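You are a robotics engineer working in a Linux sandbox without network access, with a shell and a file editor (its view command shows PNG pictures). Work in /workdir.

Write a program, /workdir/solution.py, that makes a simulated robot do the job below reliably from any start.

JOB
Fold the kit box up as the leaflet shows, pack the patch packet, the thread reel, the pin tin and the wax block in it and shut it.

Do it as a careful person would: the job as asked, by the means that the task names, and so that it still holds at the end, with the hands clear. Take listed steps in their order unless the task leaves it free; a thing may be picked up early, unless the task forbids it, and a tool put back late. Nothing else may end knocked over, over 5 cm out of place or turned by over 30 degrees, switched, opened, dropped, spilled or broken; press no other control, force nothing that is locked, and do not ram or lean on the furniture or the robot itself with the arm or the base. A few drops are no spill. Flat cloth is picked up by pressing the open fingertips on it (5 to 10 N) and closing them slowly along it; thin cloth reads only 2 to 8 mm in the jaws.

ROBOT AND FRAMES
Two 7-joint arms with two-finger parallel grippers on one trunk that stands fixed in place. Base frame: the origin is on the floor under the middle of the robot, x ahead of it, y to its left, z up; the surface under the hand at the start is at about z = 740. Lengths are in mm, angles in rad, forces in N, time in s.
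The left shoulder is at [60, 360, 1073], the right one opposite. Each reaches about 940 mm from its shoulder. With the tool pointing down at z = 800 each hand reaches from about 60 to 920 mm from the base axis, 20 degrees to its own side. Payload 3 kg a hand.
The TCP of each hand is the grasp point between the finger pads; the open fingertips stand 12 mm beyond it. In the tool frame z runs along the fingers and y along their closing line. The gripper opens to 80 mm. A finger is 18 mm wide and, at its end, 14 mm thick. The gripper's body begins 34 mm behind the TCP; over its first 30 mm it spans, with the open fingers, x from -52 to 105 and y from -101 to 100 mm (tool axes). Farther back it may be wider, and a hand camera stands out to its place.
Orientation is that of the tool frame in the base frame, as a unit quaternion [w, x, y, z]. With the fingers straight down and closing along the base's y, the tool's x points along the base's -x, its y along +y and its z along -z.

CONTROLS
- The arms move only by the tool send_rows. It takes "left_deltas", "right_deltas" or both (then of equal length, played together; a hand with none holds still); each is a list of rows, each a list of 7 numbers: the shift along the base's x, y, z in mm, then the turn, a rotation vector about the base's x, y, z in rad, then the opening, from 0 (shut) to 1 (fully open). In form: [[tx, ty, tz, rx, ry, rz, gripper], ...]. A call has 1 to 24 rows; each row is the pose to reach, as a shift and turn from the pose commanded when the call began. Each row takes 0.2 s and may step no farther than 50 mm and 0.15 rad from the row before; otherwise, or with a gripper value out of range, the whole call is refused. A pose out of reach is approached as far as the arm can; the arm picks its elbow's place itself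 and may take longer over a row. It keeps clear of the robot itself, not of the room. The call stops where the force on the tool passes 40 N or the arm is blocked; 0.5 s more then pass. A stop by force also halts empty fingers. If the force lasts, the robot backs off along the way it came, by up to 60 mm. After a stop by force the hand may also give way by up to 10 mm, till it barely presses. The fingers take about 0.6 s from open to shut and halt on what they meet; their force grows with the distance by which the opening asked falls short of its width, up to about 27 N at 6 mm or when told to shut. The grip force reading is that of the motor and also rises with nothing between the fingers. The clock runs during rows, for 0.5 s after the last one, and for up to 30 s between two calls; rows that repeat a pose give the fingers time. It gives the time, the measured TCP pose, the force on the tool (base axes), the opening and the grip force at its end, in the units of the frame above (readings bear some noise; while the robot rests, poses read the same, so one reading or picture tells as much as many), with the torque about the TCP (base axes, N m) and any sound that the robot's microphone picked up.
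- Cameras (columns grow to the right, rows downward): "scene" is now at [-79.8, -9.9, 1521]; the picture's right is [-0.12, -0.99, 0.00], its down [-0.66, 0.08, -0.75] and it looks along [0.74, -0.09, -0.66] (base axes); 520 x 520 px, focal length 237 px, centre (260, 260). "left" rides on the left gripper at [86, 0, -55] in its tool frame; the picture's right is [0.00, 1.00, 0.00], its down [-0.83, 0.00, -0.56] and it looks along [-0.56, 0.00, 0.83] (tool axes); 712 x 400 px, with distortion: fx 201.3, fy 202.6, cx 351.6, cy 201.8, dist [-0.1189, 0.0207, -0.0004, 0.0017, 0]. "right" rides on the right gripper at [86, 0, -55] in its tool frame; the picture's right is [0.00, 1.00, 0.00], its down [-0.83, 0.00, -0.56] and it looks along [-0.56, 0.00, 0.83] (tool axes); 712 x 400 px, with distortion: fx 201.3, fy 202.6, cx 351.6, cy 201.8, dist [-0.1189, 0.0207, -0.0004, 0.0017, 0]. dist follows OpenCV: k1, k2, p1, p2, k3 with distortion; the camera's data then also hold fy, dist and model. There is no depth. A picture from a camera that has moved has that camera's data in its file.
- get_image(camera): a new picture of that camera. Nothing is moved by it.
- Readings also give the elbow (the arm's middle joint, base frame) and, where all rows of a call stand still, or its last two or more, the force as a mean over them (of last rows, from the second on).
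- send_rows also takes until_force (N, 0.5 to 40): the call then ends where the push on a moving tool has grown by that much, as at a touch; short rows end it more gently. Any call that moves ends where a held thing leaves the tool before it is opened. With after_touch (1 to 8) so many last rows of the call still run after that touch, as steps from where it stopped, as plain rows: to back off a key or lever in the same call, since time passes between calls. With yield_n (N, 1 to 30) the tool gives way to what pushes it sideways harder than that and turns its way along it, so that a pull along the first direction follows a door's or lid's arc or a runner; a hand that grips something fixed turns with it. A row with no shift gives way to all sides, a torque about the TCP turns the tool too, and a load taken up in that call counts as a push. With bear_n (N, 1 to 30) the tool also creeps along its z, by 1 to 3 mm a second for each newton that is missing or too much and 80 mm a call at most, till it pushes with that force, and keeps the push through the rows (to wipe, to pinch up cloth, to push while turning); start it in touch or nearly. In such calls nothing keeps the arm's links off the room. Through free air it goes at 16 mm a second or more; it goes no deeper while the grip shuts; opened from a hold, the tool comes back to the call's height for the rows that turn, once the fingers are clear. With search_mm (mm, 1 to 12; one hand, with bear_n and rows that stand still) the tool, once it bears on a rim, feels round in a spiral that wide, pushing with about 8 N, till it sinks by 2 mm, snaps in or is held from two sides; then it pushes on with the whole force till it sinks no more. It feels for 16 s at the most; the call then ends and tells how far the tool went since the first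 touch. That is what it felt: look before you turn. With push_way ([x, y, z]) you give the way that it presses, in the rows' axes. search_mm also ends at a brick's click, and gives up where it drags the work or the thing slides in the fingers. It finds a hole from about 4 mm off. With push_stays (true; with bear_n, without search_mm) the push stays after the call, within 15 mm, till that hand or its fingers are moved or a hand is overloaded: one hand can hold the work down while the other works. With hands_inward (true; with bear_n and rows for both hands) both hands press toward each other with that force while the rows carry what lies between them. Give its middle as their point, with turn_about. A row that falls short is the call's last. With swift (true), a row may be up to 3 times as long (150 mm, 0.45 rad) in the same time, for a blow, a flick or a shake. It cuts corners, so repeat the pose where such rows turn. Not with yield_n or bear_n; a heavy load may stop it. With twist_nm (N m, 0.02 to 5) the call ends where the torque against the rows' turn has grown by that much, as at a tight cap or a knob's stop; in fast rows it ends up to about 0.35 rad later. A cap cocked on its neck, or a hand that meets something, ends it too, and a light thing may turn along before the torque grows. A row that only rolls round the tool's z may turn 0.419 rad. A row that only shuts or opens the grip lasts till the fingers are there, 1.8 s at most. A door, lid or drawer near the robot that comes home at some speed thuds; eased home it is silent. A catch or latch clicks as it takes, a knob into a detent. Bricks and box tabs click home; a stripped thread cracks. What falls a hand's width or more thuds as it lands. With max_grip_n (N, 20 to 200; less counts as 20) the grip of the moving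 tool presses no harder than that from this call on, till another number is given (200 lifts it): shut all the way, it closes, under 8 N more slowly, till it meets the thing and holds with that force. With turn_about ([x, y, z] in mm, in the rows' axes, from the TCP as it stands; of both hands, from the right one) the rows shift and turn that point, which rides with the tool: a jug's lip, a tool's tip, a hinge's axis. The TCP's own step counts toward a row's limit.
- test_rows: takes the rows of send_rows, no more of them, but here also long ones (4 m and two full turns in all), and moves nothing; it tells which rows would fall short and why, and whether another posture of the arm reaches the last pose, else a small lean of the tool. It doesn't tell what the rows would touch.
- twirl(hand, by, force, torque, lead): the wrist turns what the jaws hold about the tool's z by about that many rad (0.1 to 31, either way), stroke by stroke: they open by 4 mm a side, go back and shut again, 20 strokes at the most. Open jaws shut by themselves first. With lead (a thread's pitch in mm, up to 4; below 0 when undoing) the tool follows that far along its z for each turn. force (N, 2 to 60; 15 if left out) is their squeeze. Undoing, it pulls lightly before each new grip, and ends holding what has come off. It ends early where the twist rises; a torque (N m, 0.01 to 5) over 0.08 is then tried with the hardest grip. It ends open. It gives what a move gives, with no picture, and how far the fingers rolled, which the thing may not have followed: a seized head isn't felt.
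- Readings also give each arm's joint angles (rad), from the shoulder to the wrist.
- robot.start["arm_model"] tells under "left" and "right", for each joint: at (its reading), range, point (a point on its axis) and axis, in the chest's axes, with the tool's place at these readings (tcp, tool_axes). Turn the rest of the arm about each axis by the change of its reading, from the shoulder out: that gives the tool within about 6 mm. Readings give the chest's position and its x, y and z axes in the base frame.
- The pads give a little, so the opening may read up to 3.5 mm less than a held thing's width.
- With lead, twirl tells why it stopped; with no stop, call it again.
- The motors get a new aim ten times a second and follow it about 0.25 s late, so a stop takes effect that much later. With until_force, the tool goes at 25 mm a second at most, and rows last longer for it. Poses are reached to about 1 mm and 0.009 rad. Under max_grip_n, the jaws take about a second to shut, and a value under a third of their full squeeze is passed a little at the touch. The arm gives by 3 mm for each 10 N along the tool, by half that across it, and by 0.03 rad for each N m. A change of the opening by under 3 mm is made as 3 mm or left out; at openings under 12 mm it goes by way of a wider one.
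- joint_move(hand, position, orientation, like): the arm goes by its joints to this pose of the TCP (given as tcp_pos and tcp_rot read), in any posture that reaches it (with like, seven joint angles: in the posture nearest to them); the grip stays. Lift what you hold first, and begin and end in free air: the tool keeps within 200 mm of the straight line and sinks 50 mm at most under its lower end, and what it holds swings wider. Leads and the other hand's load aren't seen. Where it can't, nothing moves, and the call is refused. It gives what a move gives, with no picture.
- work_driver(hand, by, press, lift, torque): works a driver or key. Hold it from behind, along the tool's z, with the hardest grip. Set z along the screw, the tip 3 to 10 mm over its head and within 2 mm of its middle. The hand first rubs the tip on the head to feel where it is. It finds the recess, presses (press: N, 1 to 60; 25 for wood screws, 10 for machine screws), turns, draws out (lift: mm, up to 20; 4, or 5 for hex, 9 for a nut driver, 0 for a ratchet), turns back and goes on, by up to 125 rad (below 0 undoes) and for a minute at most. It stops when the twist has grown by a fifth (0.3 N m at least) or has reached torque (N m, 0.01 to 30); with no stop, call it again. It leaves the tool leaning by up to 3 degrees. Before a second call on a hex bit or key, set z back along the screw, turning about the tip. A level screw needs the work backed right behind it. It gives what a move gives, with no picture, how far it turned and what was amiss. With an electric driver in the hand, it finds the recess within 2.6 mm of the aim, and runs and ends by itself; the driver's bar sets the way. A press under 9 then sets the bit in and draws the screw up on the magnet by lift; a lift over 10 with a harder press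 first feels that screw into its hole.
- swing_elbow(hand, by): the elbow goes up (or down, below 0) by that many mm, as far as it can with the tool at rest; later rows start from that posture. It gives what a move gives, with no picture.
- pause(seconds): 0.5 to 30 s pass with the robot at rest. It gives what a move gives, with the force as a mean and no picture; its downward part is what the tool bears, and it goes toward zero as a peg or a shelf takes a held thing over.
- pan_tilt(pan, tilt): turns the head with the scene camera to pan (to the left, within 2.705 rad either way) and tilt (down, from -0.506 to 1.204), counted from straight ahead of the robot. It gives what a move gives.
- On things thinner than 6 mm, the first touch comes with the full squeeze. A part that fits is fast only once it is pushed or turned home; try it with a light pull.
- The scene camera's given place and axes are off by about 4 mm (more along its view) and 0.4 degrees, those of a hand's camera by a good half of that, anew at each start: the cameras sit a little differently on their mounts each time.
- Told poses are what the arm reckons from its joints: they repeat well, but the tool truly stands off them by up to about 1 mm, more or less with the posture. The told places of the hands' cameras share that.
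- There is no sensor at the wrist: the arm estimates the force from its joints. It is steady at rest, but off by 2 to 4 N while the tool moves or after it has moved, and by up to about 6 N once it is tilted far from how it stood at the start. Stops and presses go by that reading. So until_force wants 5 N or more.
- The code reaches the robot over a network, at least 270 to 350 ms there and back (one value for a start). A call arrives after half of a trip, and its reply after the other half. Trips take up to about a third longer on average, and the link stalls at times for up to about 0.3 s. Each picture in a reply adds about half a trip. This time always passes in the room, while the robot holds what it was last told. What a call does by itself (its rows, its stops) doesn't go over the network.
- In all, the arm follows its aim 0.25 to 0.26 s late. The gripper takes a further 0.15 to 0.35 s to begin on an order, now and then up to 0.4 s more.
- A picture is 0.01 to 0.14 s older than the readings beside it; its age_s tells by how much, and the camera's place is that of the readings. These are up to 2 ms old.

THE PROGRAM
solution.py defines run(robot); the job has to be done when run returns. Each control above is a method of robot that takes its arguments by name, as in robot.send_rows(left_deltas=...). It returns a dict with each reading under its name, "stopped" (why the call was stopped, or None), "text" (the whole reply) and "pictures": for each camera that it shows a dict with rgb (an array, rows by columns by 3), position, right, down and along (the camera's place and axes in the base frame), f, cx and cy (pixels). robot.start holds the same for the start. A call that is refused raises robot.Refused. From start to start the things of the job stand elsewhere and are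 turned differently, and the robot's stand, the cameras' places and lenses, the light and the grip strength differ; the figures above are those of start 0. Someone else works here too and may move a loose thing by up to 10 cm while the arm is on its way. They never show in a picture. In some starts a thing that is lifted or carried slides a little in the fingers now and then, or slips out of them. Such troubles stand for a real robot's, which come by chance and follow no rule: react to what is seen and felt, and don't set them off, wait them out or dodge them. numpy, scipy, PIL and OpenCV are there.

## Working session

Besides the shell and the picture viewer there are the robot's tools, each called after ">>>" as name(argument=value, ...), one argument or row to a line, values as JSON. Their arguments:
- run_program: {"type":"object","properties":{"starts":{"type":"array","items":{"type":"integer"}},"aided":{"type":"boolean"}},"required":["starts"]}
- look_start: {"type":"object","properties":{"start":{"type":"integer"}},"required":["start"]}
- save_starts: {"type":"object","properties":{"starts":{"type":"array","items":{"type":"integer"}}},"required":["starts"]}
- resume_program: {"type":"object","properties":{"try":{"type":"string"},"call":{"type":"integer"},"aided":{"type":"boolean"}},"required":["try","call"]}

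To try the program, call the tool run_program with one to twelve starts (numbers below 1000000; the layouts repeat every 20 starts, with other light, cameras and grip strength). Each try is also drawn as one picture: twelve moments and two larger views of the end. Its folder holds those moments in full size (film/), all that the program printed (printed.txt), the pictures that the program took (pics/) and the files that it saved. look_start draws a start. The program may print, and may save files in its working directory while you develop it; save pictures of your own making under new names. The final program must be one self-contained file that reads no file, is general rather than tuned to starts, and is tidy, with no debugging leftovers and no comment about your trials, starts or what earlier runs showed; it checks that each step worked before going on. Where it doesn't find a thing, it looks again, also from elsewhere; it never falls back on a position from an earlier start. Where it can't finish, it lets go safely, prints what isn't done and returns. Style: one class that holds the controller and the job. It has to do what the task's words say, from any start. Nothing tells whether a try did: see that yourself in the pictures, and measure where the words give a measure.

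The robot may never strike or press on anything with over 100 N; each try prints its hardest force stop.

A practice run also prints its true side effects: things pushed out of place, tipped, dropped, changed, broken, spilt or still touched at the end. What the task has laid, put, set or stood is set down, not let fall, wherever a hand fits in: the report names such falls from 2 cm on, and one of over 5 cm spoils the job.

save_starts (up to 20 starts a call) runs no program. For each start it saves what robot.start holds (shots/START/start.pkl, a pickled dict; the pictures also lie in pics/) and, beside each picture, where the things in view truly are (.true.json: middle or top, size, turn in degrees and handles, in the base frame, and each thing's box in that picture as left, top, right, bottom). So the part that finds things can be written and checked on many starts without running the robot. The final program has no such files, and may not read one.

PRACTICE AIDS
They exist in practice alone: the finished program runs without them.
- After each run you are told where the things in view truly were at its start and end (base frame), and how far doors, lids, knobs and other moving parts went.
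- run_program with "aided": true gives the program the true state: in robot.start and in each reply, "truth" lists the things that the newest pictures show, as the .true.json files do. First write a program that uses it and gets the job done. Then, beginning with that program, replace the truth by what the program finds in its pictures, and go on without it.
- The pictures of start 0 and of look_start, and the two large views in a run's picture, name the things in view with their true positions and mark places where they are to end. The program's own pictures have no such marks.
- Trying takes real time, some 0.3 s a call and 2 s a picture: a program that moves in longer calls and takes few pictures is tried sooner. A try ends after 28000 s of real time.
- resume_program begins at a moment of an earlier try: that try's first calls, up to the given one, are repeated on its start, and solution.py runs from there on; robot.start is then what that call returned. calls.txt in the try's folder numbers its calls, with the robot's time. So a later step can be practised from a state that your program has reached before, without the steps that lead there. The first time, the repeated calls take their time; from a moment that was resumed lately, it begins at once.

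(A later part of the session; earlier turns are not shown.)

```bash
cd /workdir && sed -n 850,1279p main.py
```

```text
        spots.sort(key=lambda spot: np.hypot(*(spot - start[:2])))
        for room in (30, 12):
            for spot in spots:
                for yaw in start[2] + np.array([0, 30, -30, 60, -60, 90, -90]):
                    place = np.array([*spot, yaw])
                    outline = placed(rim, place)
                    cells = ((outline[:, :2] - BENCH[::2]) / 5).astype(int)
                    pose = self.gripping(place, grip)
                    if (sample(self.bare, cells[None]).min() > room and not self.in_the_way(outline)
                            and np.linalg.norm(points[:, None, :2] - outline[::3, :2], axis=2).min() > room + 10
                            and self.reaches(L, pose) and self.clearance(pose, points) > room / 2
                            and self.choose_grip(name, place, True, points)):
                        return place
        raise RuntimeError(f'there is no room to put the {name} aside')

    def put_aside(self, name):
        grip = self.pick(name, upright=False)
        place = self.parking(name, grip)
        self.move({L: [self.gripping(place, grip, self.aim[L][2] - self.gripping(place, grip)[2], 0)]}, 25, 5)
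        self.set_down(place, grip)

    def clear_table(self):
        """Put aside what lies in the way of the folding."""
        for _ in range(4):
            self.survey(THINGS)
            names = [name for name, place in self.things.items()
                     if self.in_the_way(placed(edge_points(THINGS[name]['solid']), place))]
            if not names:
                return
            for name in names:
                if self.choose_grip(name, self.things[name], False):
                    self.put_aside(name)
        raise RuntimeError(f'the {names[0]} stays in the way')

    def pack(self, name):
        """Put a thing into its slot in the box, unless it lies in the box already."""
        self.survey([other for other in THINGS
                     if other == name or other not in self.things or not self.in_box(self.things[other])])
        if self.in_box(self.things[name]):
            return
        if not self.choose_grip(name, self.things[name], True):
            self.put_aside(name)
        grip = self.pick(name, upright=True)
        x, y, last_y = THINGS[name]['slot']

        def slot(x, y):
            return np.array([*placed((x, y, 0), self.box)[:2], self.box[2] + 270 - grip[0]])

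        start = local((*self.things[name][:2], 0), self.box)
        low = 34 if start[1] < -170 or (abs(start[0]) > 250 and start[1] < 0) else 60
        self.move({L: [self.changed(self.aim[L], rise=low - 34), self.gripping(slot(x, -175), grip, low, 0)]}, 25, 5)
        self.check_grip(grip)
        self.look(L)
        self.fly(L, [self.gripping(slot(x, -175), grip, 60, 0), self.gripping(slot(x, y), grip, 60, 0)], 25)
        self.view(L)
        self.set_down(slot(x, y), grip, 2 * MID, slot(x, last_y))
        self.travel(L, self.at(L, 0, 0, 150, 270, 80))
        x, y, _ = self.box
        if not (self.find_thing([self.look(L)], name, (x - 130, x + 130, y - 130, y + 130))
                and self.in_box(self.things[name])):
            raise RuntimeError(f'the {name} is not seen in the box')

    # ---- Ways to fold ----

    def lift_edge(self, hand, panel, spot, azimuth):
        """Break a flat panel's crease in: bear on its cut edge with a finger's back and swing it up."""
        out, crease, length = EDGES[panel]
        other = OTHER[hand]
        pinning = self.aim[other].copy()
        against = np.array([*(turn([0, 0, self.box[2]])[:2, :2] @ out), 0, 0, 0, 0, 0])

        def edge(angle, bite, z=-0.7):
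            return self.at(hand, *(out * (crease + length * cos(angle) + FINGER - bite) + spot),
                           z + length * sin(angle), azimuth)

        self.travel(hand, edge(0, -12, 90), edge(0, -12, 14))
        self.move({hand: [edge(0, -10, 4), edge(0, -8, 1), edge(0, -6)]}, 2)
        swing = [(0, bite) for bite in np.arange(-4.5, 4.6, 1.5)] + [
            (0, 7), (2, 10), (5, 12), (9, 12), (13, 12), (18, 12), (24, 12), (30, 12), (36, 11), (42, 10),
            (48, 8), (54, 7), (60, 6)]
        shares = [max(0, bite - 3) / 2 for _, bite in swing]
        self.move({hand: [edge(angle, bite - share) for (angle, bite), share in zip(swing, shares)],
                   other: [pinning + against * share for share in shares]})
        self.move({hand: [edge(60, bite) for bite in (0, -6, -16, -30, -45)], other: [pinning]})
        self.travel(hand, self.at(hand, *(out * (crease + length + 25) + spot), 130, azimuth))
        self.check(hand, panel, 26, (0, 60), (12, 60))

    def push_over(self, hand, panel, spot, azimuth, top, seconds=0, lean=(0, 0), face=FINGER):
        """Fold a raised panel far past upright, since it springs back by nearly half."""
        out, crease, length = EDGES[panel]
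        radius = length - 8.5

        def finger(distance, z, share=0):
            return self.at(hand, *(out * (crease + distance + face) + spot), z, azimuth, 0, np.multiply(lean, share))

        def pushing(angle, off=0):
            share = np.clip(angle / 60 - 1, 0, 1)
            if angle <= 90:
                return finger(length * cos(angle) + MID * sin(angle) + off,
                              max(5, MID + length * sin(angle) - 9.5), share)
            return finger(radius * cos(angle) + MID * sin(angle), MID + radius * sin(angle) - MID * cos(angle), share)

        first = np.clip(self.fold[panel] - 14, 15, 75)
        self.travel(hand, self.changed(pushing(first, 12), 90), self.changed(pushing(first, 12), rise=9))
        slow = 12 if top > 150 else 3
        self.move({hand: [pushing(first, 7)] + [pushing(angle) for angle in np.arange(top - 18, first, -7)[::-1]]
                   + [pushing(angle) for angle in np.linspace(top - 16, top, slow)]}, 8)
        if seconds:
            self.robot.pause(seconds=seconds)
        self.move({hand: [pushing(angle) for angle in np.arange(top, 90, -10)]
                   + [finger(25, radius), finger(45, radius), finger(45, 90)]}, 14)
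        self.travel(hand, finger(45, 130))

    def slide_box(self, hand, x, y, azimuth, station, play):
        """Slide the box to a station by an upright panel that the hand has pinched."""
        start, first = self.box, self.aim[hand][3]
        poses = []
        for share in np.linspace(0, 1, 12):
            place = between(start, station, share)
            poses.append(self.at(hand, x, y, 23, azimuth, place=place))
            poses[-1][3] = first + place[2] - start[2]
        self.move({hand: poses}, 15, 4)
        self.box = np.array(station, float)
        self.set_jaws(hand, play)
        self.gripped[hand] = None
        self.rise(hand, 130)
        self.look(hand)
        if np.abs(self.box - station)[:2].max() > 30 or abs(wrap(self.box[2] - station[2])) > 8:
            raise RuntimeError('the box has not come along')

    def swing_ear(self, side, end, top):
        """Fold a side's ear at the front (-1) or back (1) end with the flank of the left fingers."""
        s = SIGN[side]
        flip = 90 - 90 * s + 90 * (end + 1)

        def flank(angle, z=17, off=0):
            along, outward = np.array([-s * sin(angle), end * cos(angle)]), np.array([s * cos(angle), end * sin(angle)])
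            held = np.clip(angle, -25, 140)
            half = 9 * cos(angle - held) + FINGER * abs(sin(angle - held))
            pose = self.at(L, *((s * 88, end * EAR_Y) + 44 * along + (MID + half + off) * outward), z,
                           flip + s * end * 60)
            pose[3] += s * end * (held - 60)
            return pose

        first = np.clip(self.fold[f'{side} {"front" if end < 0 else "back"} ear'], -45, 60)
        self.travel(L, flank(first, HOVER, 20))
        self.move({L: [flank(first, off=20)]}, 25)
        self.move({L: [flank(first, off=6)] + [flank(angle) for angle in np.arange(top, first, -7)[::-1]]}, 7)
        self.move({L: [flank(angle) for angle in np.linspace(top, 78, 11)] + [flank(78, off=10), flank(78, 85, 10)]}, 25)

    def nudge_side(self, side):
        """Push a side back upright; folding its ear has drawn it out."""
        s = SIGN[side]

        def beside(gap, z):
            return self.at(L, s * (88 + FINGER + gap), -50, z, 90 - 180 * s)

        self.fly(L, [beside(25, 85), beside(25, 36), beside(10, 36)], 25)
        self.move({L: [beside(-2.5, 36)] * 2}, 2)
        self.move({L: [beside(15, 36), beside(15, HOVER)]}, 25)

    def lid_pose(self, wall, lid, distance, lean, bite=0):
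        """The right hand behind the lid, its tip so far from the lid's crease, at these two angles."""
        crease, length = (FLOOR_Y, MID) + WALL * way(wall), FLAP_Y - LID_Y + MID
        if wall + lid + lean < 90:
            y, z = crease + (length - bite) * way(wall + lid) - (length - distance) * way(90 - lean)
        else:
            y, z = crease + distance * way(wall + lid) + (MID - bite) * way(wall + lid - 90)
        return self.at(R, 0, y, z, 90, 0, (0, lean), TIP_CORNER)

    def press_front(self):
        """Hold the tray down by its front wall, with the left hand leaning out of the lid's way."""
        self.travel(R, self.at(R, 0, 400, 200, 90, 0, (0, 20)))
        self.travel(L, self.at(L, 0, -140, 200, 270))
        self.look(L)
        self.pin(L, 0, -83, 270, 0, (0, -38), z=54, force=14)

    def lid_path(self):
        """The right hand's poses from behind the leaning lid to where it holds the back wall upright."""
        first = np.clip(self.fold['back wall'] - 15, 15, 70)
        return [self.lid_pose(wall, 0, 130 - 2 * max(0, wall - 70), 45) for wall in np.arange(90, first - 1, -5)[::-1]]

    def stand_lid(self):
        self.travel(R, self.at(R, 0, 330, 170, 90, 0, (0, 30)), self.at(R, 0, 330, 60, 90, 0, (0, 45), TIP_CORNER))
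        self.move({R: self.lid_path()}, 20)
        self.move({R: [self.lid_pose(90, 2, 40, 45, 1)]}, 10)

    # ---- The steps ----

    def turn_box(self):
        """Raise the right side and slide the box by it to where both arms reach it."""
        right_works = self.box[2] % 360 > 172 and self.reaches(L, self.at(L, -20, -105, 3, 180))
        hand, end = (R, 1) if right_works else (L, -1)
        if self.fold['right side'] < 12:
            self.set_up(hand, (165, 45 * end, 90 * end), -25, -45 * end, 180)
            self.lift_edge(hand, 'right side', (0, 45 * end), 90 * end)
        self.set_up(hand, (165, 55 * end, 90 * end), -20, -105 * end, 180, 80)
        self.push_over(hand, 'right side', (0, 55 * end), 90 * end, 100)
        self.check(hand, 'right side', 49, (0, 90), (30, 90))

        def astride(share, z=22):
            return self.at(hand, SIDE_X + 16 * share, 55 * end, z, 90 * end, 80 * share)

        self.fly(hand, [astride(1, 90), astride(1)], 25)
        self.gripped[hand] = 'right side'
        self.move({hand: [astride(share) for share in np.linspace(1, 0, 8)]})
        if not 0.5 < self.set_jaws(hand, 0) < 6:
            raise RuntimeError('the right side is not in the fingers')
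        self.rest(OTHER[hand])
        self.slide_box(hand, SIDE_X, 55 * end, 90 * end, FRONT_STATION, 80)
        self.rest(hand)

    def fold_side(self, side):
        panel, s = side + ' side', SIGN[side]
        if self.fold[panel] < 12:
            self.set_up(L, (165 * s, -45, 270), -25 * s, 45, 0)
            self.lift_edge(L, panel, (0, -45), 270)
        self.set_up(L, (145 * s, -55, 270), 0, 105, 0, 80)
        again = self.fold[panel] > 70
        self.push_over(L, panel, (0, -55), 270, 170 if again else 164, 25 if again else 15, (0, -6))
        self.fold.update({side + ' front ear': -36, side + ' back ear': -36})
        self.check(L, panel, 93, (30, 120), (88, 104))

    def fold_ear(self, side, end):
        panel = f'{side} {"front" if end < 0 else "back"} ear'
        if end < 0:
            self.set_up(L, (60 * SIGN[side], -90, 270), 0, 165, 0, 80)
        else:
            self.set_up(L, (60 * SIGN[side], 40, 270), 0, 305, 90, 80, (0, 8))
        self.swing_ear(side, end, (162 if end < 0 else 165) + (6 if self.fold[panel] > 60 else 0))
        if end < 0:
            self.nudge_side(side)
        self.travel(L, self.at(L, 40 * SIGN[side], -40 if end < 0 else 90, 130, 270))
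        self.fold[side + ' side'] = 90
        self.check(L, panel, 88, (-50, 120), (80, 100))

    def fold_front(self):
        """Raise the front wall and roll its top and inner wall over the ears till the tabs click in."""
        x = 18
        self.set_up(L, (x, -220, 0), -55, 95, 180, 80)
        if self.fold['inner wall'] < 12:
            self.lift_edge(L, 'inner wall', (x, 0), 0)

        def rolling(wall, roll):
            total = wall + roll
            top = (-FLOOR_Y, MID) + WALL * way(180 - wall) + 6.7 * way(180 - wall - 0.55 * roll)
            reach = 48.2 if total <= 90 else 38.2 if total <= 180 else np.interp(total, (180, 260), (24.2, 26))
            y, z = top + reach * way(180 - total) + MID * way(270 - total)
            y, z = y - (FINGER if total <= 180 else 0), max(5, z - 10) if total <= 90 else z
            opening = 42 if total < 180 else y + 86.1
            return self.at(L, x, y - opening / 2, z, 0, opening)

        def astride(y, z, opening):
            return self.at(L, x, y, z, 0, opening)

        def righting(wall, opening, lean, rise=0):
            y, z = (-FLOOR_Y, MID + rise) + 40 * way(180 - wall) + 4.5 * way(270 - wall)
            return self.at(L, x, y, z, 0, opening, (0, -lean), (0, opening / 2, TIP[2]))

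        stages = [(0, 10), (0, 30), (10, 45), (40, 50), (65, 52), (85, 55), (91, 70), (91, 89), (90, 110),
                  (90, 130), (90, 150), (90, 165), (90, 178)]
        if self.fold['front wall'] < 30:
            self.travel(L, astride(-235, 90, 42), astride(-235, 14, 42))
            self.move({L: [astride(-230, 5, 42), rolling(*stages[0])]}, 4)
        else:
            # A wall that has sprung back is stood up with the outer finger first.
            stages = stages[9:]
            self.travel(L, righting(25, 80, 28, 90), righting(25, 80, 28))
            self.move({L: [righting(wall, 80, 28) for wall in range(30, 94, 7)]
                       + [righting(93, opening, 28) for opening in (70, 60, 50, 42, 42)]}, 5)
            self.move({L: [rolling(*stages[0])]}, 3, 3)
        self.fold.update({'front wall': 52, 'wall top': 25, 'inner wall': 77})
        for a, b in zip(stages, stages[1:]):
            self.move({L: [rolling(*angles) for angles in np.linspace(a, b, 5)[1:]]}, 5)
        heard = self.move({L: [astride(-85, 24, 14), astride(-85, 6, 14)]}, 2)
        for z in (-1, -3, -5):
            # The palm presses the wall's top; a squeeze brings the tabs over their slots.
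            for y, opening in ((-85, 14), (-80, 0)):
                if heard.count('click') < 2:
                    heard += self.move({L: [astride(y, z, opening)] * 4}, 2, max_grip_n=20)
        self.set_jaws(L, 14)
        self.move({L: [astride(-80, 10, 14), astride(-EAR_Y, 14, 40), astride(-EAR_Y, 14, 40),
                       astride(-EAR_Y, HOVER, 40)]}, 10)
        self.fold.update({'wall top': 78, 'inner wall': 101, 'left front ear': 90, 'right front ear': 90})
        self.travel(L, astride(-150, 130, 40))
        self.check(L, 'front wall', 90, (0, 110), (82, 98))
        if 'click' not in heard:
            raise RuntimeError('the tabs have not clicked in')

    def draw_box_on(self):
        """Slide the box by its front wall to where both arms reach its lid."""
        self.rest(R)
        self.travel(L, self.at(L, 0, -EAR_Y, 130, 0, 40))
        self.look(L)
        self.fly(L, [self.at(L, 0, -EAR_Y, z, 0, 40) for z in (80, 22)], 20)
        self.gripped[L] = 'front wall'
        if not 5 < self.set_jaws(L, 0) < 14:
            raise RuntimeError('the front wall is not in the fingers')
        self.slide_box(L, 0, -EAR_Y, 0, BACK_STATION, 40)

    def fold_wing(self, side):
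        panel, s = side + ' lid wing', SIGN[side]
        if self.fold[panel] < 12:
            self.set_up(L, (151 * s, 200, 270), -30 * s, 288, 90 + 90 * s, 0, (-12 if s > 0 else 4, 0))
            self.lift_edge(L, panel, (0, 200), 270)
        self.set_up(L, (140 * s, 202, 270), 0, 308, 90, 80, (0, 10))
        self.push_over(L, panel, (0, 202), 270, 176, 12 if self.fold[panel] > 70 else 3, (0, -10))
        self.check(L, panel, 96, (20, 130), (88, 115))

    def fold_flap(self):
        """Crease the flap to short of square, so that it will spring against the inner wall and hold."""
        pin = (20, 165, 270, 0, (0, -15))
        if self.fold['lid flap'] < 12:
            self.set_up(R, (-30, 355, 180), *pin)
            self.lift_edge(R, 'lid flap', (-30, 0), 180)
        self.set_up(R, (0, 350, 90), *pin)
        top = 142 + (2 * (72 - self.fold['lid flap']) if self.fold['lid flap'] > 55 else 0)
        self.push_over(R, 'lid flap', (0, 0), 90, top, 0, (0, 10), face=9)
        self.check(R, 'lid flap', 72, (20, 110), (66, 100))

    def fold_back_wall(self):
        """Raise the lid by its left wing, then stand the back wall upright; it stays leaning back."""
        def on_wing(angle, opening=0, off=0):
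            y, z = (FLOOR_Y, MID) + 140 * way(angle) + 21 * way(angle + 90) + off * way(angle + 52)
            return self.at(R, -LID_X, y, z, 90, opening, (0, 38 - angle))

        self.rise(L)
        self.press_front()
        if self.fold['back wall'] < 15:
            self.fly(R, [on_wing(0, 30, 110), on_wing(0, 30, 40)])
            self.move({R: [on_wing(0, 30)]}, 10)
            self.gripped[R] = 'left lid wing'
            if not 0.5 < self.set_jaws(R, 0) < 6:
                raise RuntimeError('the wing is not in the fingers')
            self.move({R: [on_wing(angle) for angle in np.linspace(3, 60, 16)]}, 12)
            self.move({R: [on_wing(angle) for angle in np.linspace(55, 28, 6)]}, 20)
            self.set_jaws(R, 30)
            self.gripped[R] = None
            self.move({R: [on_wing(28, 30, 90)]}, 20)
            self.fold['back wall'] = 27
        self.stand_lid()
        self.robot.pause(seconds=10)
        self.move({R: self.lid_path()[::-1] + [self.at(R, 0, 330, 60, 90, 0, (0, 45), TIP_CORNER)]}, 20)
        self.travel(R, self.at(R, 0, 400, 200, 90, 0, (0, 20)))
        self.travel(L, self.at(L, -110, 40, 170, 270))
        self.check(L, 'back wall', 50, (0, 90), (30, 90))

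    def shut(self):
        """Swing the lid down, tuck its flap in behind the inner wall and press it home."""
        def closing(lid, bite=1):
            return self.lid_pose(90, lid, 38, np.interp(lid, (0, 40, 65, 90), (45, 45, 25, 0)), bite)

        def tucking(y, z):
            return self.at(L, 0, y, z, 270, 0, (0, -38), TIP_CORNER)

        self.press_front()
        self.stand_lid()
        self.move({R: [closing(lid) for lid in (*range(5, 61, 5), 63, 65)]}, 4)
        self.pins[L] = False
        self.move({L: [tucking(-76, 65), tucking(-110, 65), tucking(-110, 93)]}, 5)
        for y, z, bite in ((-92, 93, 1), (-84, 92, 2), (-76, 90, 3), (-68, 87, 3.5), (-64, 83, 4),
                           (-64, 75, 5.5), (-66, 67, 7.5)):
            self.move({L: [tucking(y, z)], R: [closing(65, bite)]}, 3)
        self.move({R: [closing(75, 4)]}, 2)
        self.move({L: [tucking(-76, 70), tucking(-110, 77), tucking(-140, 110)]}, 5)
        for lid, bite in ((80, 4), (85, 4), (90, 3), (90, 6)):
            self.move({R: [closing(lid, bite)]}, 2)
        self.move({R: [closing(90, -3), closing(90, -20)]}, 2)
        self.rest(R)
        self.robot.pause(seconds=5)
        self.fold.update({'back wall': 89, 'lid flap': 87})
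        self.travel(L, self.at(L, 0, -190, 130, 270))
        self.check(L, 'lid', 92, (0, 96), (86, 100))

    # ---- The job ----

    def let_go(self):
        """Set down or release what the hands hold, and lift them clear."""
        for hand in (L, R):
            if self.gripped[hand] in THINGS and self.reply[hand + '_width'] > 20:
                self.move({hand: [self.changed(self.aim[hand], PAD_HEIGHT - 6)]}, 4, until_force=8)
            if self.gripped[hand]:
                self.set_jaws(hand, min(80, self.reply[hand + '_width'] + (8 if self.gripped[hand] in THINGS else 30)))
                self.gripped[hand] = None
            self.move({hand: [self.changed(self.aim[hand], rise=20)]}, 4, until_force=25)
            self.pins[hand] = False
            self.rise(hand, 130)

    def attempt(self, step, *arguments, tries=3):
        for _ in range(tries):
            try:
                step(*arguments)
                return True
            except (RuntimeError, self.robot.Refused) as trouble:
                print(f'{step.__name__} {" ".join(map(str, arguments))}: {trouble}')
                try:
                    self.let_go()
                except (RuntimeError, self.robot.Refused) as trouble:
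                    print(f'letting go: {trouble}')
        return False

    def steps(self):
        return [
            ('find the box', self.find_box),
            ('set up the right camera', self.calibrate, R),
            ('set up the left camera', self.calibrate, L),
            ('clear the table', self.clear_table),
            ('turn the box', self.turn_box),
            *((f'fold the {side} side', self.fold_side, side) for side in (L, R)),
            *((f'fold the {side} front ear', self.fold_ear, side, -1) for side in (L, R)),
            ('fold the front wall', self.fold_front),
            ('draw the box on', self.draw_box_on),
            *((f'fold the {side} back ear', self.fold_ear, side, 1) for side in (R, L)),
            *((f'fold the {side} wing', self.fold_wing, side) for side in (L, R)),
            ('fold the flap', self.fold_flap),
            ('fold the back wall', self.fold_back_wall),
            *((f'pack the {name}', self.pack, name) for name in THINGS),
            ('shut the lid', self.shut)]

    def run(self):
        steps = self.steps()
        while steps and self.attempt(*steps[0][1:]):
            steps.pop(0)
        for hand in (R, L):
            self.attempt(self.rest, hand, tries=2)
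        print('Not done: ' + ', '.join(step[0] for step in steps) if steps else 'The box is packed and shut.')


def run(robot):
    KitBoxJob(robot).run()
```

```bash
cd /workdir && cat dev.py mk.py pv.py G; ls runs | tail -8
```

```text
# ---- development only ----
import pickle, base64, zlib, time, inspect, traceback
np.set_printoptions(precision=1, suppress=True, linewidth=250)
STATE, OPT = '@STATE@', '@OPT@'
LOG, MOV = open('log.txt', 'w'), open('moves.txt', 'w')


def log(*a, to=(LOG, MOV)):
    for f in to:
        f.write(' '.join(' '.join(map(str, a)).replace('[ ', '[').replace('. ', ' ').replace('.]', ']').split()) + '\n'); f.flush()


def print(*a):
    log('!!', *a)


def short(n):
    return ''.join(w[0] for w in n.split()).upper()


class Spy:
    def __init__(s, robot):
        s.robot, s.start, s.Refused, s.T, s.t, s.last = robot, robot.start, robot.Refused, {}, robot.start['t'], []
        s.note(robot.start)

    def note(s, r):
        s.t = r.get('t', s.t)
        s.last = r.get('truth', s.last)
        s.T.update({t['name']: t for t in s.last})

    def __getattr__(s, name):
        def call(**k):
            r = getattr(s.robot, name)(**k)
            s.note(r)
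            return r
        return call


class Dev(KitBoxJob):
    pics, states, sends, tag = [], [], [], ''

    def true(s, n):
        t = s.robot.T.get(n)
        return None if t is None else np.array([*t['centre'][:2], t['yaw']])

    def folds(s):
        return ' '.join(f"{short(t['name'][8:])}{t['now']:.0f}" for t in s.robot.last if t['name'].startswith('kit box ') and abs(t.get('now', 0)) > 2)

    def err(s, p, n, sym=360):
        t = s.true(n)
        if t is None or p is None:
            return None
        e = p - t
        e[2] = (e[2] + sym / 2) % sym - sym / 2
        return e

    def where(s):
        return '<'.join(f'{f.function}:{f.lineno}' for f in [f for f in inspect.stack(0)[2:9] if f.function not in ('move', 'fly', 'travel', 'rise', 'attempt', 'run', 'look', 'view', 'picture')][:2])

    def send(s, rows, options):
        super().send(rows, options)
        r, o = s.reply, []
        box = s.true('kit box') if s.robot.last else s.box
        box = np.zeros(3) if box is None else box
        B = turn([0, 0, -box[2]])
        for h in (L, R):
            if h in rows or s.pins[h]:
                m = s.measured(h)
                o.append(f"{h[0]}{local(m[:3] + tool_axes(m) @ TIP, box)} e{(B @ (m - s.aim[h])[:3])} F{(B @ s.force(h)).round()} w{r[h + '_width']}")
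                if h in rows and (np.abs(m - s.aim[h])[:3].max() > 12 or np.abs(m - s.aim[h])[3:6].max() > 4) and not r['stopped']:
                    log('  off', s.where(), h, (m - s.aim[h])[:6], to=[LOG])
        s.sends.append(dict(tag=s.tag, where=s.where(), t=r['t'], hands=list(rows), q={h: r[h + '_joint angles'] for h in (L, R)}, aim={h: s.aim[h].copy() for h in (L, R)},
                            m={h: s.measured(h) for h in (L, R)}, stop=r['stopped'], now={t['name']: t.get('now') for t in s.robot.last}))
        log(f"{r['t']:.1f}", s.where(), *o, r['stopped'] or '', r.get('heard') or '', '|', box, s.folds(), to=[MOV])
        if r['stopped'] or r.get('heard'):
            log('  ', f"{r['t']:.1f}", s.where(), (r['stopped'] or '')[:60], r.get('heard') or '', to=[LOG])

    def stand_by(s, hand, pose):
        t = s.robot.t
        super().stand_by(hand, pose)
        log('  stand_by', hand, f'{s.robot.t - t:.1f}s elbow {s.elbow_out(hand):.0f}', np.array(s.reply[hand + '_joint angles']), (s.measured(hand) - s.aim[hand])[:6], s.reply['stopped'] or '', to=[MOV])

    def pin(s, hand, *a, **k):
        super().pin(hand, *a, **k)
        log(f'  elb {s.elbow_out(L):.0f}/{s.elbow_out(R):.0f}')

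    def state(s):
        return pickle.dumps({k: v for k, v in s.__dict__.items() if k not in ('robot', 'reply', 'bare', 'clutter')})

    def picture(s, camera):
        p = super().picture(camera)
        s.pics.append(dict(cam=camera, tag=s.tag, where=s.where(), position=p['position'], state=s.state(), T=dict(s.robot.T), seen=[t['name'] for t in s.robot.last],
                           reply={k: v for k, v in s.reply.items() if k not in ('pictures', 'text', 'truth')}))
        return p

    def fit(s, *a, **k):
        r = super().fit(*a, **k)
        s.share = r[1]
        return r

    def fit_box(s, view, place, *a):
        ok = super().fit_box(view, place, *a)
        e = s.err(s.box, 'kit box')
        bad = not ok or (e is not None and (np.abs(e[:2]).max() > 2 or abs(e[2]) > 1))
        log(f'  p{len(s.pics) - 1} box', e if e is not None else s.box, f'{s.share:.2f}', '' if ok else 'NOFIT', to=(LOG, MOV) if bad else [MOV])
        if OPT.get('trust') and e is not None and s.mount[L].any() and (not ok or np.abs(e).max() > 3):
            s.box, ok = s.true('kit box'), True
        return ok

    def angle(s, view, panel, *a):
        seen, t = super().angle(view, panel, *a), s.robot.T.get('kit box ' + panel, {}).get('now')
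        log(f'  p{len(s.pics) - 1} {panel} seen {seen:.0f} true {t}')
        if OPT.get('trust') and t is not None:
            seen = s.fold[panel] = t
        return seen

    def fit_thing(s, view, name, place, *a):
        r = super().fit_thing(view, name, place, *a)
        log(f'  p{len(s.pics) - 1} {name} fit', s.err(r[0], name, THINGS[name]['symmetry']), f'{r[1]:.2f}', to=[MOV])
        return r

    def find_thing(s, views, name, *a):
        ok = super().find_thing(views, name, *a)
        e = s.err(s.things.get(name), name, THINGS[name]['symmetry'])
        bad = not ok or (e is not None and (np.abs(e[:2]).max() > 3 or (abs(e[2]) > 6 and name != 'thread reel')))
        log(f'  p{len(s.pics) - 1} {name}', s.things.get(name), e, '' if ok else 'NOT SEEN', to=(LOG, MOV) if bad else [MOV])
        return ok

    def attempt(s, step, *a, **k):
        s.tag = step.__name__ + ' ' + ' '.join(map(str, a))
        s.states.append(dict(tag=s.tag, t=s.robot.t, index=s.index, state=s.state(), more=dict(bare=s.bare, clutter=s.clutter)))
        pickle.dump(s.states, open('states.pkl', 'wb'))
        if s.index == OPT.get('stop'):
            raise SystemExit
        log(f'#{s.index} t={s.robot.t:.0f} {s.tag}')
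        ok = super().attempt(step, *a, **{**k, **OPT.get('attempt', {})})
        s.index += 1
        if step.__name__ == 'calibrate':
            log('   mount', s.mount[a[0]], s.err(s.box, 'kit box'), f'{s.share:.2f}')
        elif step.__name__ == 'pack' and s.robot.last:
            log('  ', *[f"{n[:3]}{local((*t['centre'][:2], t['centre'][2]), s.true('kit box'))} y{wrap(t['yaw'] - s.true('kit box')[2]):.0f} t{t['tilt']}" for n, t in s.robot.T.items() if n in THINGS and s.in_box(t['centre'])])
        elif step.__name__ != 'rest':
            log('  ', s.true('kit box') if s.robot.last else s.box, s.folds())
        pickle.dump(s.pics, open('pics.pkl', 'wb'))
        return ok

    index = 0

    def steps(s):
        return super().steps()[s.index:]


def run(robot):
    job = Dev(Spy(robot))
    if STATE:
        job.__dict__.update(pickle.loads(zlib.decompress(base64.b64decode(STATE))))
    try:
        exec(OPT.get('code', 'job.run()'), globals(), dict(job=job))
    except SystemExit:
        pass
    except Exception:
        LOG.write(''.join(traceback.format_exc().splitlines(True)[-9:]))
    pickle.dump(job.pics, open('pics.pkl', 'wb'))
    pickle.dump(job.sends, open('sends.pkl', 'wb'))
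    LOG.flush()
"""mk.py [trust] [stop=N] [tries=N] [from=RUN:INDEX] [code=FILE] -> solution.py (dev build)"""
import sys,glob,pickle,base64,zlib
opt={}; state=''
for a in sys.argv[1:]:
    k,_,v=a.partition('=')
    if k=='trust': opt[k]=1
    elif k=='stop': opt[k]=int(v)
    elif k=='tries': opt['attempt']={'tries':int(v)}
    elif k=='code': opt[k]=open(v).read()
    elif k=='from':
        run,i=v.split(':'); d=glob.glob(f'runs/{run}*')[0]; S=[s for s in pickle.load(open(d+'/states.pkl','rb')) if s['index']==int(i)][0]
        st={**pickle.loads(S['state']),**S['more'],'index':int(i)}; state=base64.b64encode(zlib.compress(pickle.dumps(st))).decode()
        call=[l.split() for l in open(d+'/calls.txt')]; c=min(call,key=lambda l:abs(float(l[1])-S['t']))
        print('resume',d[5:],'call',c,S['tag'],S['t'])
m=open('main.py').read(); m=m[:m.index('def run(robot)')]
open('solution.py','w').write(m+open('dev.py').read().replace("'@STATE@'",repr(state)).replace("'@OPT@'",repr(opt)))
"""pv.py run picks [cols] [scale] [w]: program's pictures (undistorted) with the believed model; also a loader"""
import sys,glob,pickle,json,numpy as np,cv2,ov,ds
from main import *
def load(run):
    d=glob.glob(f'runs/{run}*')[0]; P=pickle.load(open(d+'/pics.pkl','rb')); fs=[f for f in sorted(glob.glob(d+'/pics/*.png'),key=lambda f:int(f.split('/')[-1].split('_')[0])) if '/000_' not in f]
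    meta=[json.load(open(f[:-4]+'.json')) for f in fs]; k=0
    for p in P:
        for i in range(k,len(fs)):
            if fs[i].endswith(p['cam']+'.png') and np.allclose(meta[i]['position'],p['position'],atol=.06): p['file']=fs[i]; k=i+1; break
        p['run']=d[5:8]
    return P
def job(p,cls=KitBoxJob):
    c=ds.load(p['file']); j=cls(ds.Rb({**p['reply'],'pictures':{p['cam']:c}})); j.__dict__.update(pickle.loads(p['state'])); return j,c
def tbox(p): t=p['T']['kit box']; return np.array([*t['centre'][:2],t['yaw']])
if __name__=='__main__':
    a=sys.argv; P=load(a[1]); cols=int(a[3]) if len(a)>3 else 3; sc=float(a[4]) if len(a)>4 else .55; ims=[]
    for i in map(int,a[2].split(',')):
        p=P[i]; j,c=job(p); v=j.view(p['cam']); im=cv2.convertScaleAbs(ov.undist(c,p['cam']),alpha=1.25)
        if len(a)>5: ov.wire(im,v,j.box_solids())
        im=cv2.resize(im[:560,130:970] if p['cam']!='scene' else np.pad(im[110:670],((0,0),(30,30),(0,0))),None,fx=sc,fy=sc,interpolation=cv2.INTER_AREA); cv2.putText(im,f"{i} {p['tag']}",(5,14),0,.45,(0,0,255),1); ims.append(im)
    while len(ims)%cols: ims.append(ims[0]*0)
    cv2.imwrite('v/a.png',np.vstack([np.hstack(ims[i:i+cols]) for i in range(0,len(ims),cols)]))
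#!/bin/bash
# G [run] : log ; G run from to : moves between patterns
d=$(ls -d /workdir/runs/${1}* | tail -1)
if [ -z "$2" ]; then cut -c1-200 $d/log.txt | sed 's/<<module>:1//; s/ (the readings are from after the stop)//; s/; the commanded pose is now the measured one//' | awk '{printf "%s%s", (/^#|^!!|Trace|File|Error/ ? "\n" : " ; "), $0}'; echo
else sed -n "/$2/,/${3:-zzzz}/p" $d/moves.txt | sed 's/<<module>:1//; s/ (the readings are from after the stop)//; s/; the commanded pose is now the measured one//; s/\[ /[/g; s/ \]/]/g' | python3 -c "
import sys,re
last={}; lb=None
for l in sys.stdin:
    l=l.rstrip()
    if ' | ' in l or l.endswith('|'):
        a,b=l.rsplit('|',1); m=re.match(r' *(\[.*?\])(.*)',b); box,rest=(m[1],m[2]) if m else ('',b); o=[]
        if box!=lb: o.append(box); lb=box
        for k,v in re.findall(r'([A-Z]+)(-?\d+)',rest):
            if k not in last or abs(last[k]-int(v))>1: o.append(k+v); last[k]=int(v)
        a=re.sub(r'(?<=\d)\.\d(?=[ \]])','',a) if '${R:-}' else a
        a=re.sub(r'<\w+:\d+','',a)
        l=a+'| '+' '.join(o)
    print(l[:220])
"; fi
036_start10
037_start10
038_start10
039_start10
040_start10
041_start10
042_start10
043_start10
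```

```bash
cd /workdir && cat tv.py ds.py ov.py | head -120; ./G 043 | cut -c1-900; ./G 041 | cut -c1-700; ls shots | head -30; ls pics | head
```

```text
"""offline vision test on the saved starts"""
import sys,pickle,time,numpy as np,cv2,ov
from main import *
from col import truth
np.set_printoptions(precision=1,suppress=True,linewidth=200)
class Rb:
    def __init__(s,d): s.start=d
    def get_image(s,camera): return s.start
    def pan_tilt(s,**k): pass
class J(KitBoxJob):
    def rest(s,h): pass
    def search(s,*a,**k): r=super().search(*a,**k); s.match=r[1]; return r
    def fit(s,*a,**k): r=super().fit(*a,**k); s.share=r[1]; return r
ims=[]; W={}
for s in range(20):
    d=pickle.load(open(f'shots/{s}/start.pkl','rb')); T=truth(s); j=J(Rb(d)); t0=time.time()
    tp=lambda n:np.array([*T[n]['centre'][:2],T[n]['yaw']])
    def err(p,n,sym=360): e=p-tp(n); e[2]=(e[2]+sym/2)%sym-sym/2; return e
    try: j.find_box(); o=f'{s:2d} '; v=j.look(L)
    except RuntimeError as e: print(s,e,j.share); continue
    j.map_table([v]); j.find_leaflet([v]); o+=f'leaf {j.leaflet} {j.share:.2f} '
    for n in THINGS:
        ok=j.find_thing([v],n,BENCH); o+=f'{n[:3]}{err(j.things[n],n,THINGS[n]["symmetry"]).round() if ok else "-"}{j.match:.1f}/{j.share:.1f} '
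    print(' '.join(o.replace('. ',' ').replace('.]',']').replace('[ ','[').split()),'%.1fs'%(time.time()-t0))
    W[s]=dict(leaflet=j.leaflet,bare=j.bare,clutter=j.clutter); pickle.dump(W,open('world.pkl','wb'))
    im=ov.undist(d['pictures'][L],L); ov.wire(im,v,[placed(THINGS[n]['solid'],p) for n,p in j.things.items()])
    for w in j.leaflet_solids(): ov.wire(im,v,[w[[0,1,2,3,4,5,6,7]],w[[0,4,7,3,0,4,7,3]]],(0,0,255))
    for p in j.project(v,j.clutter[::2])[0]: cv2.circle(im,tuple(p.astype(int)),1,(255,0,255),-1)
    r,c=np.nonzero(j.bare[::3,::3]>30)
    for p in j.project(v,np.c_[BENCH[0]+15*c,BENCH[2]+15*r,0*r+740])[0]: cv2.circle(im,tuple(p.astype(int)),1,(255,0,0),-1)
    ims.append(cv2.resize(im[::-1,::-1][60:560,150:990],None,fx=.47,fy=.47,interpolation=cv2.INTER_AREA))
while len(ims)%4: ims.append(ims[0]*0)
cv2.imwrite('v/a.png',np.vstack([np.hstack(ims[i:i+4]) for i in range(0,len(ims),4)]))
"""near views of the chained start-10 runs with their truth"""
import pickle,glob,os,json,numpy as np,cv2
import main
from scipy.spatial.transform import Rotation as Rot
def load(f):
    c=json.load(open(f[:-4]+'.json')); c['rgb']=cv2.imread(f)[...,::-1]; return c
def old():
    out=[]
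    for r in sorted(glob.glob('runs/0[1-3]*')):
        if not os.path.exists(r+'/snaps.pkl') or int(r[5:8])>38: continue
        S=[s for s in pickle.load(open(r+'/snaps.pkl','rb')) if ' pic ' in s['tag']]; k=0
        for f in sorted(glob.glob(r+'/pics/*.png')):
            cam=f[:-4].split('_')[-1]
            if '/000_' in f or cam=='scene': continue
            c=load(f)
            for i in range(k,len(S)):
                s=S[i]; m=s['m'][cam]
                if s['tag'].endswith(cam) and np.linalg.norm(m[:3]+main.tool_axes(m)@[86,0,-55]-c['position'])<2.5 and 'kit box' in s['T']:
                    k=i+1; d={'pictures':{cam:c}}
                    for h in('left','right'):
                        q=Rot.from_matrix(main.tool_axes(s['m'][h])).as_quat(); d.update({h+'_tcp_pos':s['m'][h][:3],h+'_tcp_rot':[q[3],*q[:3]],h+'_width':s['m'][h][6]})
                    T=s['T']; b=T['kit box']
                    out.append(dict(name=r[5:8]+'/'+os.path.basename(f)[:-4],cam=cam,reply=d,T=T,box=np.array([*b['centre'][:2],b['yaw']]),fold={n:T.get('kit box '+n,{}).get('now',0) for n in main.PANELS})); break
    return out
class Rb:
    def __init__(s,d): s.start=d
    def get_image(s,camera): return s.start
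if __name__=='__main__':
    for i,d in enumerate(old()): print(i,d['name'],d['box'],' '.join(f"{''.join(w[0] for w in n.split())}{a:.0f}" for n,a in d['fold'].items() if abs(a)>3))
import sys,cv2,numpy as np,main,ds
from main import *
def undist(c,cam):
    focal, size = (355, (780, 780)) if cam == 'scene' else (300, (1100, 620))
    K=np.array([[c['f'],0,c['cx']-.5],[0,c.get('fy',c['f']),c['cy']-.5],[0,0,1]]); I=np.array([[focal,0,size[0]/2],[0,focal,size[1]/2],[0,0,1]])
    m=cv2.initUndistortRectifyMap(K,np.array(c.get('dist',np.zeros(5)),float),None,I,size,cv2.CV_32FC1)
    return cv2.remap(np.ascontiguousarray(c['rgb'][...,::-1]),*m,cv2.INTER_CUBIC)
def wire(im,view,solids,col=(0,255,0)):
    for s in solids:
        for face in np.split(s,2)[1:]:
            for a,b in zip(face,np.roll(face,1,0)):
                P=(np.linspace(a,b,30)-view['position'])@view['matrix'].T; P=P[P[:,2]>8]
                if len(P)>1: cv2.polylines(im,[np.round(16*P[:,:2]/P[:,2:]).astype('i4')],False,col,1,cv2.LINE_AA,4)
if __name__=='__main__':
    D=ds.old(); ims=[]
    for i in map(int,sys.argv[1].split(',')):
        d=D[i]; j=KitBoxJob(ds.Rb(d['reply'])); j.box=d['box']; j.fold=d['fold']; v=j.view(d['cam'])
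        im=cv2.convertScaleAbs(undist(d['reply']['pictures'][d['cam']],d['cam']),alpha=1.3)
        if len(sys.argv)>2: wire(im,v,[placed(s,j.box) for s in j.box_solids()])
        im=im[:520,130:970].copy(); cv2.putText(im,f"{i} {d['name']}",(5,18),0,.6,(0,0,255),1); ims.append(im)
    cv2.imwrite('v/a.png',np.vstack([np.hstack(ims[i:i+2]) for i in range(0,len(ims),2)]))

#13 t=706 fold_wing left ; elb 46/51 ; p2 left lid wing seen 30 true 27.0 ; elb 46/73 ; p5 left lid wing seen 102 true 101.2 ; [473 46 -178] LLW101 LBE91 RBE92 LS89
#14 t=787 fold_wing right ; elb 39/80 ; p8 right lid wing seen 25 true 27.2 ; elb 39/72 ; p11 right lid wing seen 102 true 101.1 ; [476 47 -179] RLW101 LLW101 RBE92 LBE91 RS89 LS89
#15 t=866 fold_flap ; elb 57/66 ; p14 lid flap seen 28 true 28.6 ; elb 56/56 ; p17 box [-2.2 0.4 0.2] 1.00 ; p17 lid flap seen 56 true 71.6 ; [476 47 -178] RLW101 RBE92 LLW101 LBE91 LF72 RS89 LS89 IW94
#16 t=934 fold_back_wall ; elb 66/68 ; p19 back wall seen 41 true 41.2 ; [475 46 -179] LLW91 LS89 LBE91 LF72 WT85 BW41 IW94 FW90 RBE92
#17 t=1007 pack patch packet ; p21 thread reel [507.3 546.9 -1.3] [66.3 327.9 -1.3] ; p21 wax block [678.3 178.3 -4.4] [-2.7 0.3 26.6] ; p24 box [-0.8 0.4 0.7] 0.38 NOFIT ; pat[-31.9 6.6 13 ] y90 t0
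#18 t=1055 pack thread reel ; p28 wax block [679.4 178.7 -6.2] [-1.6 0.7 24.8] ; p31 box [-0.3 1.2 0.7] 0.24 NOFIT ; pat[-31.9 6.6 13 ] y90 t0 thr[33 54.4 17 ] y89 t0
#19 t=1096 pack pin tin ; p35 wax block [679.8 178.6 35.9] [-1.2 0.6 6.9] ; pat[-31.9 6.6 13 ] y90 t0 thr[33 54.4 17 ] y89 t0 pin[32.1 3.4 12 ] y90 t0
#20 t=1136 pack wax block ; p42 wax block [680.2 178 -6.4] [-0.8 -0 24.6] ; pat[-31.9 6.6 13 ] y90 t0 thr[33 54.4 17 ] y89 t0 pin[32.1 3.4 12 ] y90 t0 wax[32.2 -47.6 12 ] y119 t0
#21 t=1178 shut ; elb 56/64 ; p50 lid seen 88 true 93.5 ; [476 47 -179] WT85 FW90 IW94 LF86 L94 RLW101 RS90 LLW91 LS90
#22 t=1251 rest right
#23 t=1251 rest left
!! The box is packed and shut.

#9 t=504 fold_front ; off fold_front:1102<<module>:5 left [-0.6 -3.8 12.1 -0 -0.6 0 ] ; off fold_front:1102<<module>:5 left [-0.5 -3.9 15.1 -0 -0.6 0.2] ; p2 box [-1.9 -1.5 0.2] 0.36 NOFIT ; p2 front wall seen 53 true 52.3
!! fold_front : the front wall stands at 52 degrees ; off fold_front:1102<<module>:5 left [-0.9 -4.2 12.3 0.1 -0.6 0.5] ; off fold_front:1102<<module>:5 left [-0.8 -4.7 13.3 0.1 -0.6 0.5] ; 593.4 fold_front:1102<<module>:5 click, click ; p5 front wall seen 88 true 89.5 ; [506 -124 177] LBE-39 LS92 WT87 FW90 IW92 RFE90 LFE90
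#10 t=598 draw_box_on ; [481 44 -180] WT85 IW94 FW90 RFE90 LFE90 RS91 LS92 RBE-38 LBE-39
#11 t=626 fold_ear right 1 ; p8 box [-1.2 2.5 0.4] 0.68 ; p9 box [-1.6 2.6 0.6] 0.68 ; p10 box [-2.4 1.6 0.2] 0.93 ; p10 right back ear seen 91 true 91.9 ; [479 45 -179] RBE92 RS89 LBE-39 LS92 WT85
#12 t=667 fold_ear left 1 ; p11 box [-2.2 0.9 0.1] 0.98 ; p12 box [-2.1 0.9 0.1] 0.98 ; p13 left back ear seen 91 true 91.2 ; [479 45 -179] LBE91 RBE92 LS89 RS89 WT85
#13 t=706 fold_wing left ; off lift_edge:901<fold_wing:1126 left [5.5 0.3 14.3 -0.2 0.2 -0.1] ; off lift_edge:906<fold_wing:1126 left [37.5 0.7 -22.8 -0.2 0.2 -0.1] ; off lift_edge:908<fold_wing:1126 left [28.7 0.9 -22.1 -0.3 0.2 0.3] ; off lift_edge:909<fold_wing:1126 left [29 1.8 -22.8 -0.2 0.1 0.1] ; off lift_edge:909<fold_wing:1126 left [29.5 0.9 -22.4 -0.2 0.1 0.1] ; p16 left lid wing seen 13 true 1.3
!! fold_wing left: the left lid wing stands at 1 degrees
!! fold_wing left: the left hand falls short of its aim ; off lift_edge:900<fold_wing:1126 left [-0 -0.1 14.9 0.3 -0 0.2] ; off lift_edge:900<fold_wing:1126 left [-0.2 -0.2 14.9 0.1 -0 0.2] ; off lift_edge:900<fold_wing:1126 left [0.2 -0.7 13.6 0.1 -0 0.2]
!! fold_wing left: the left hand falls short of its aim ; [479 44 -180] LBE91 LS89 RBE92 RS89
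#14 t=800 rest right
#15 t=802 rest left
!! Not done: fold the left wing, fold the right wing, fold the flap, fold the back wall, pack the patch packet, pack the thread reel, pack the pin tin, pack the wax block, shut the lid
0
1
10
11
12
13
14
15
16
17
18
19
2
3
4
5
6
7
8
9
```

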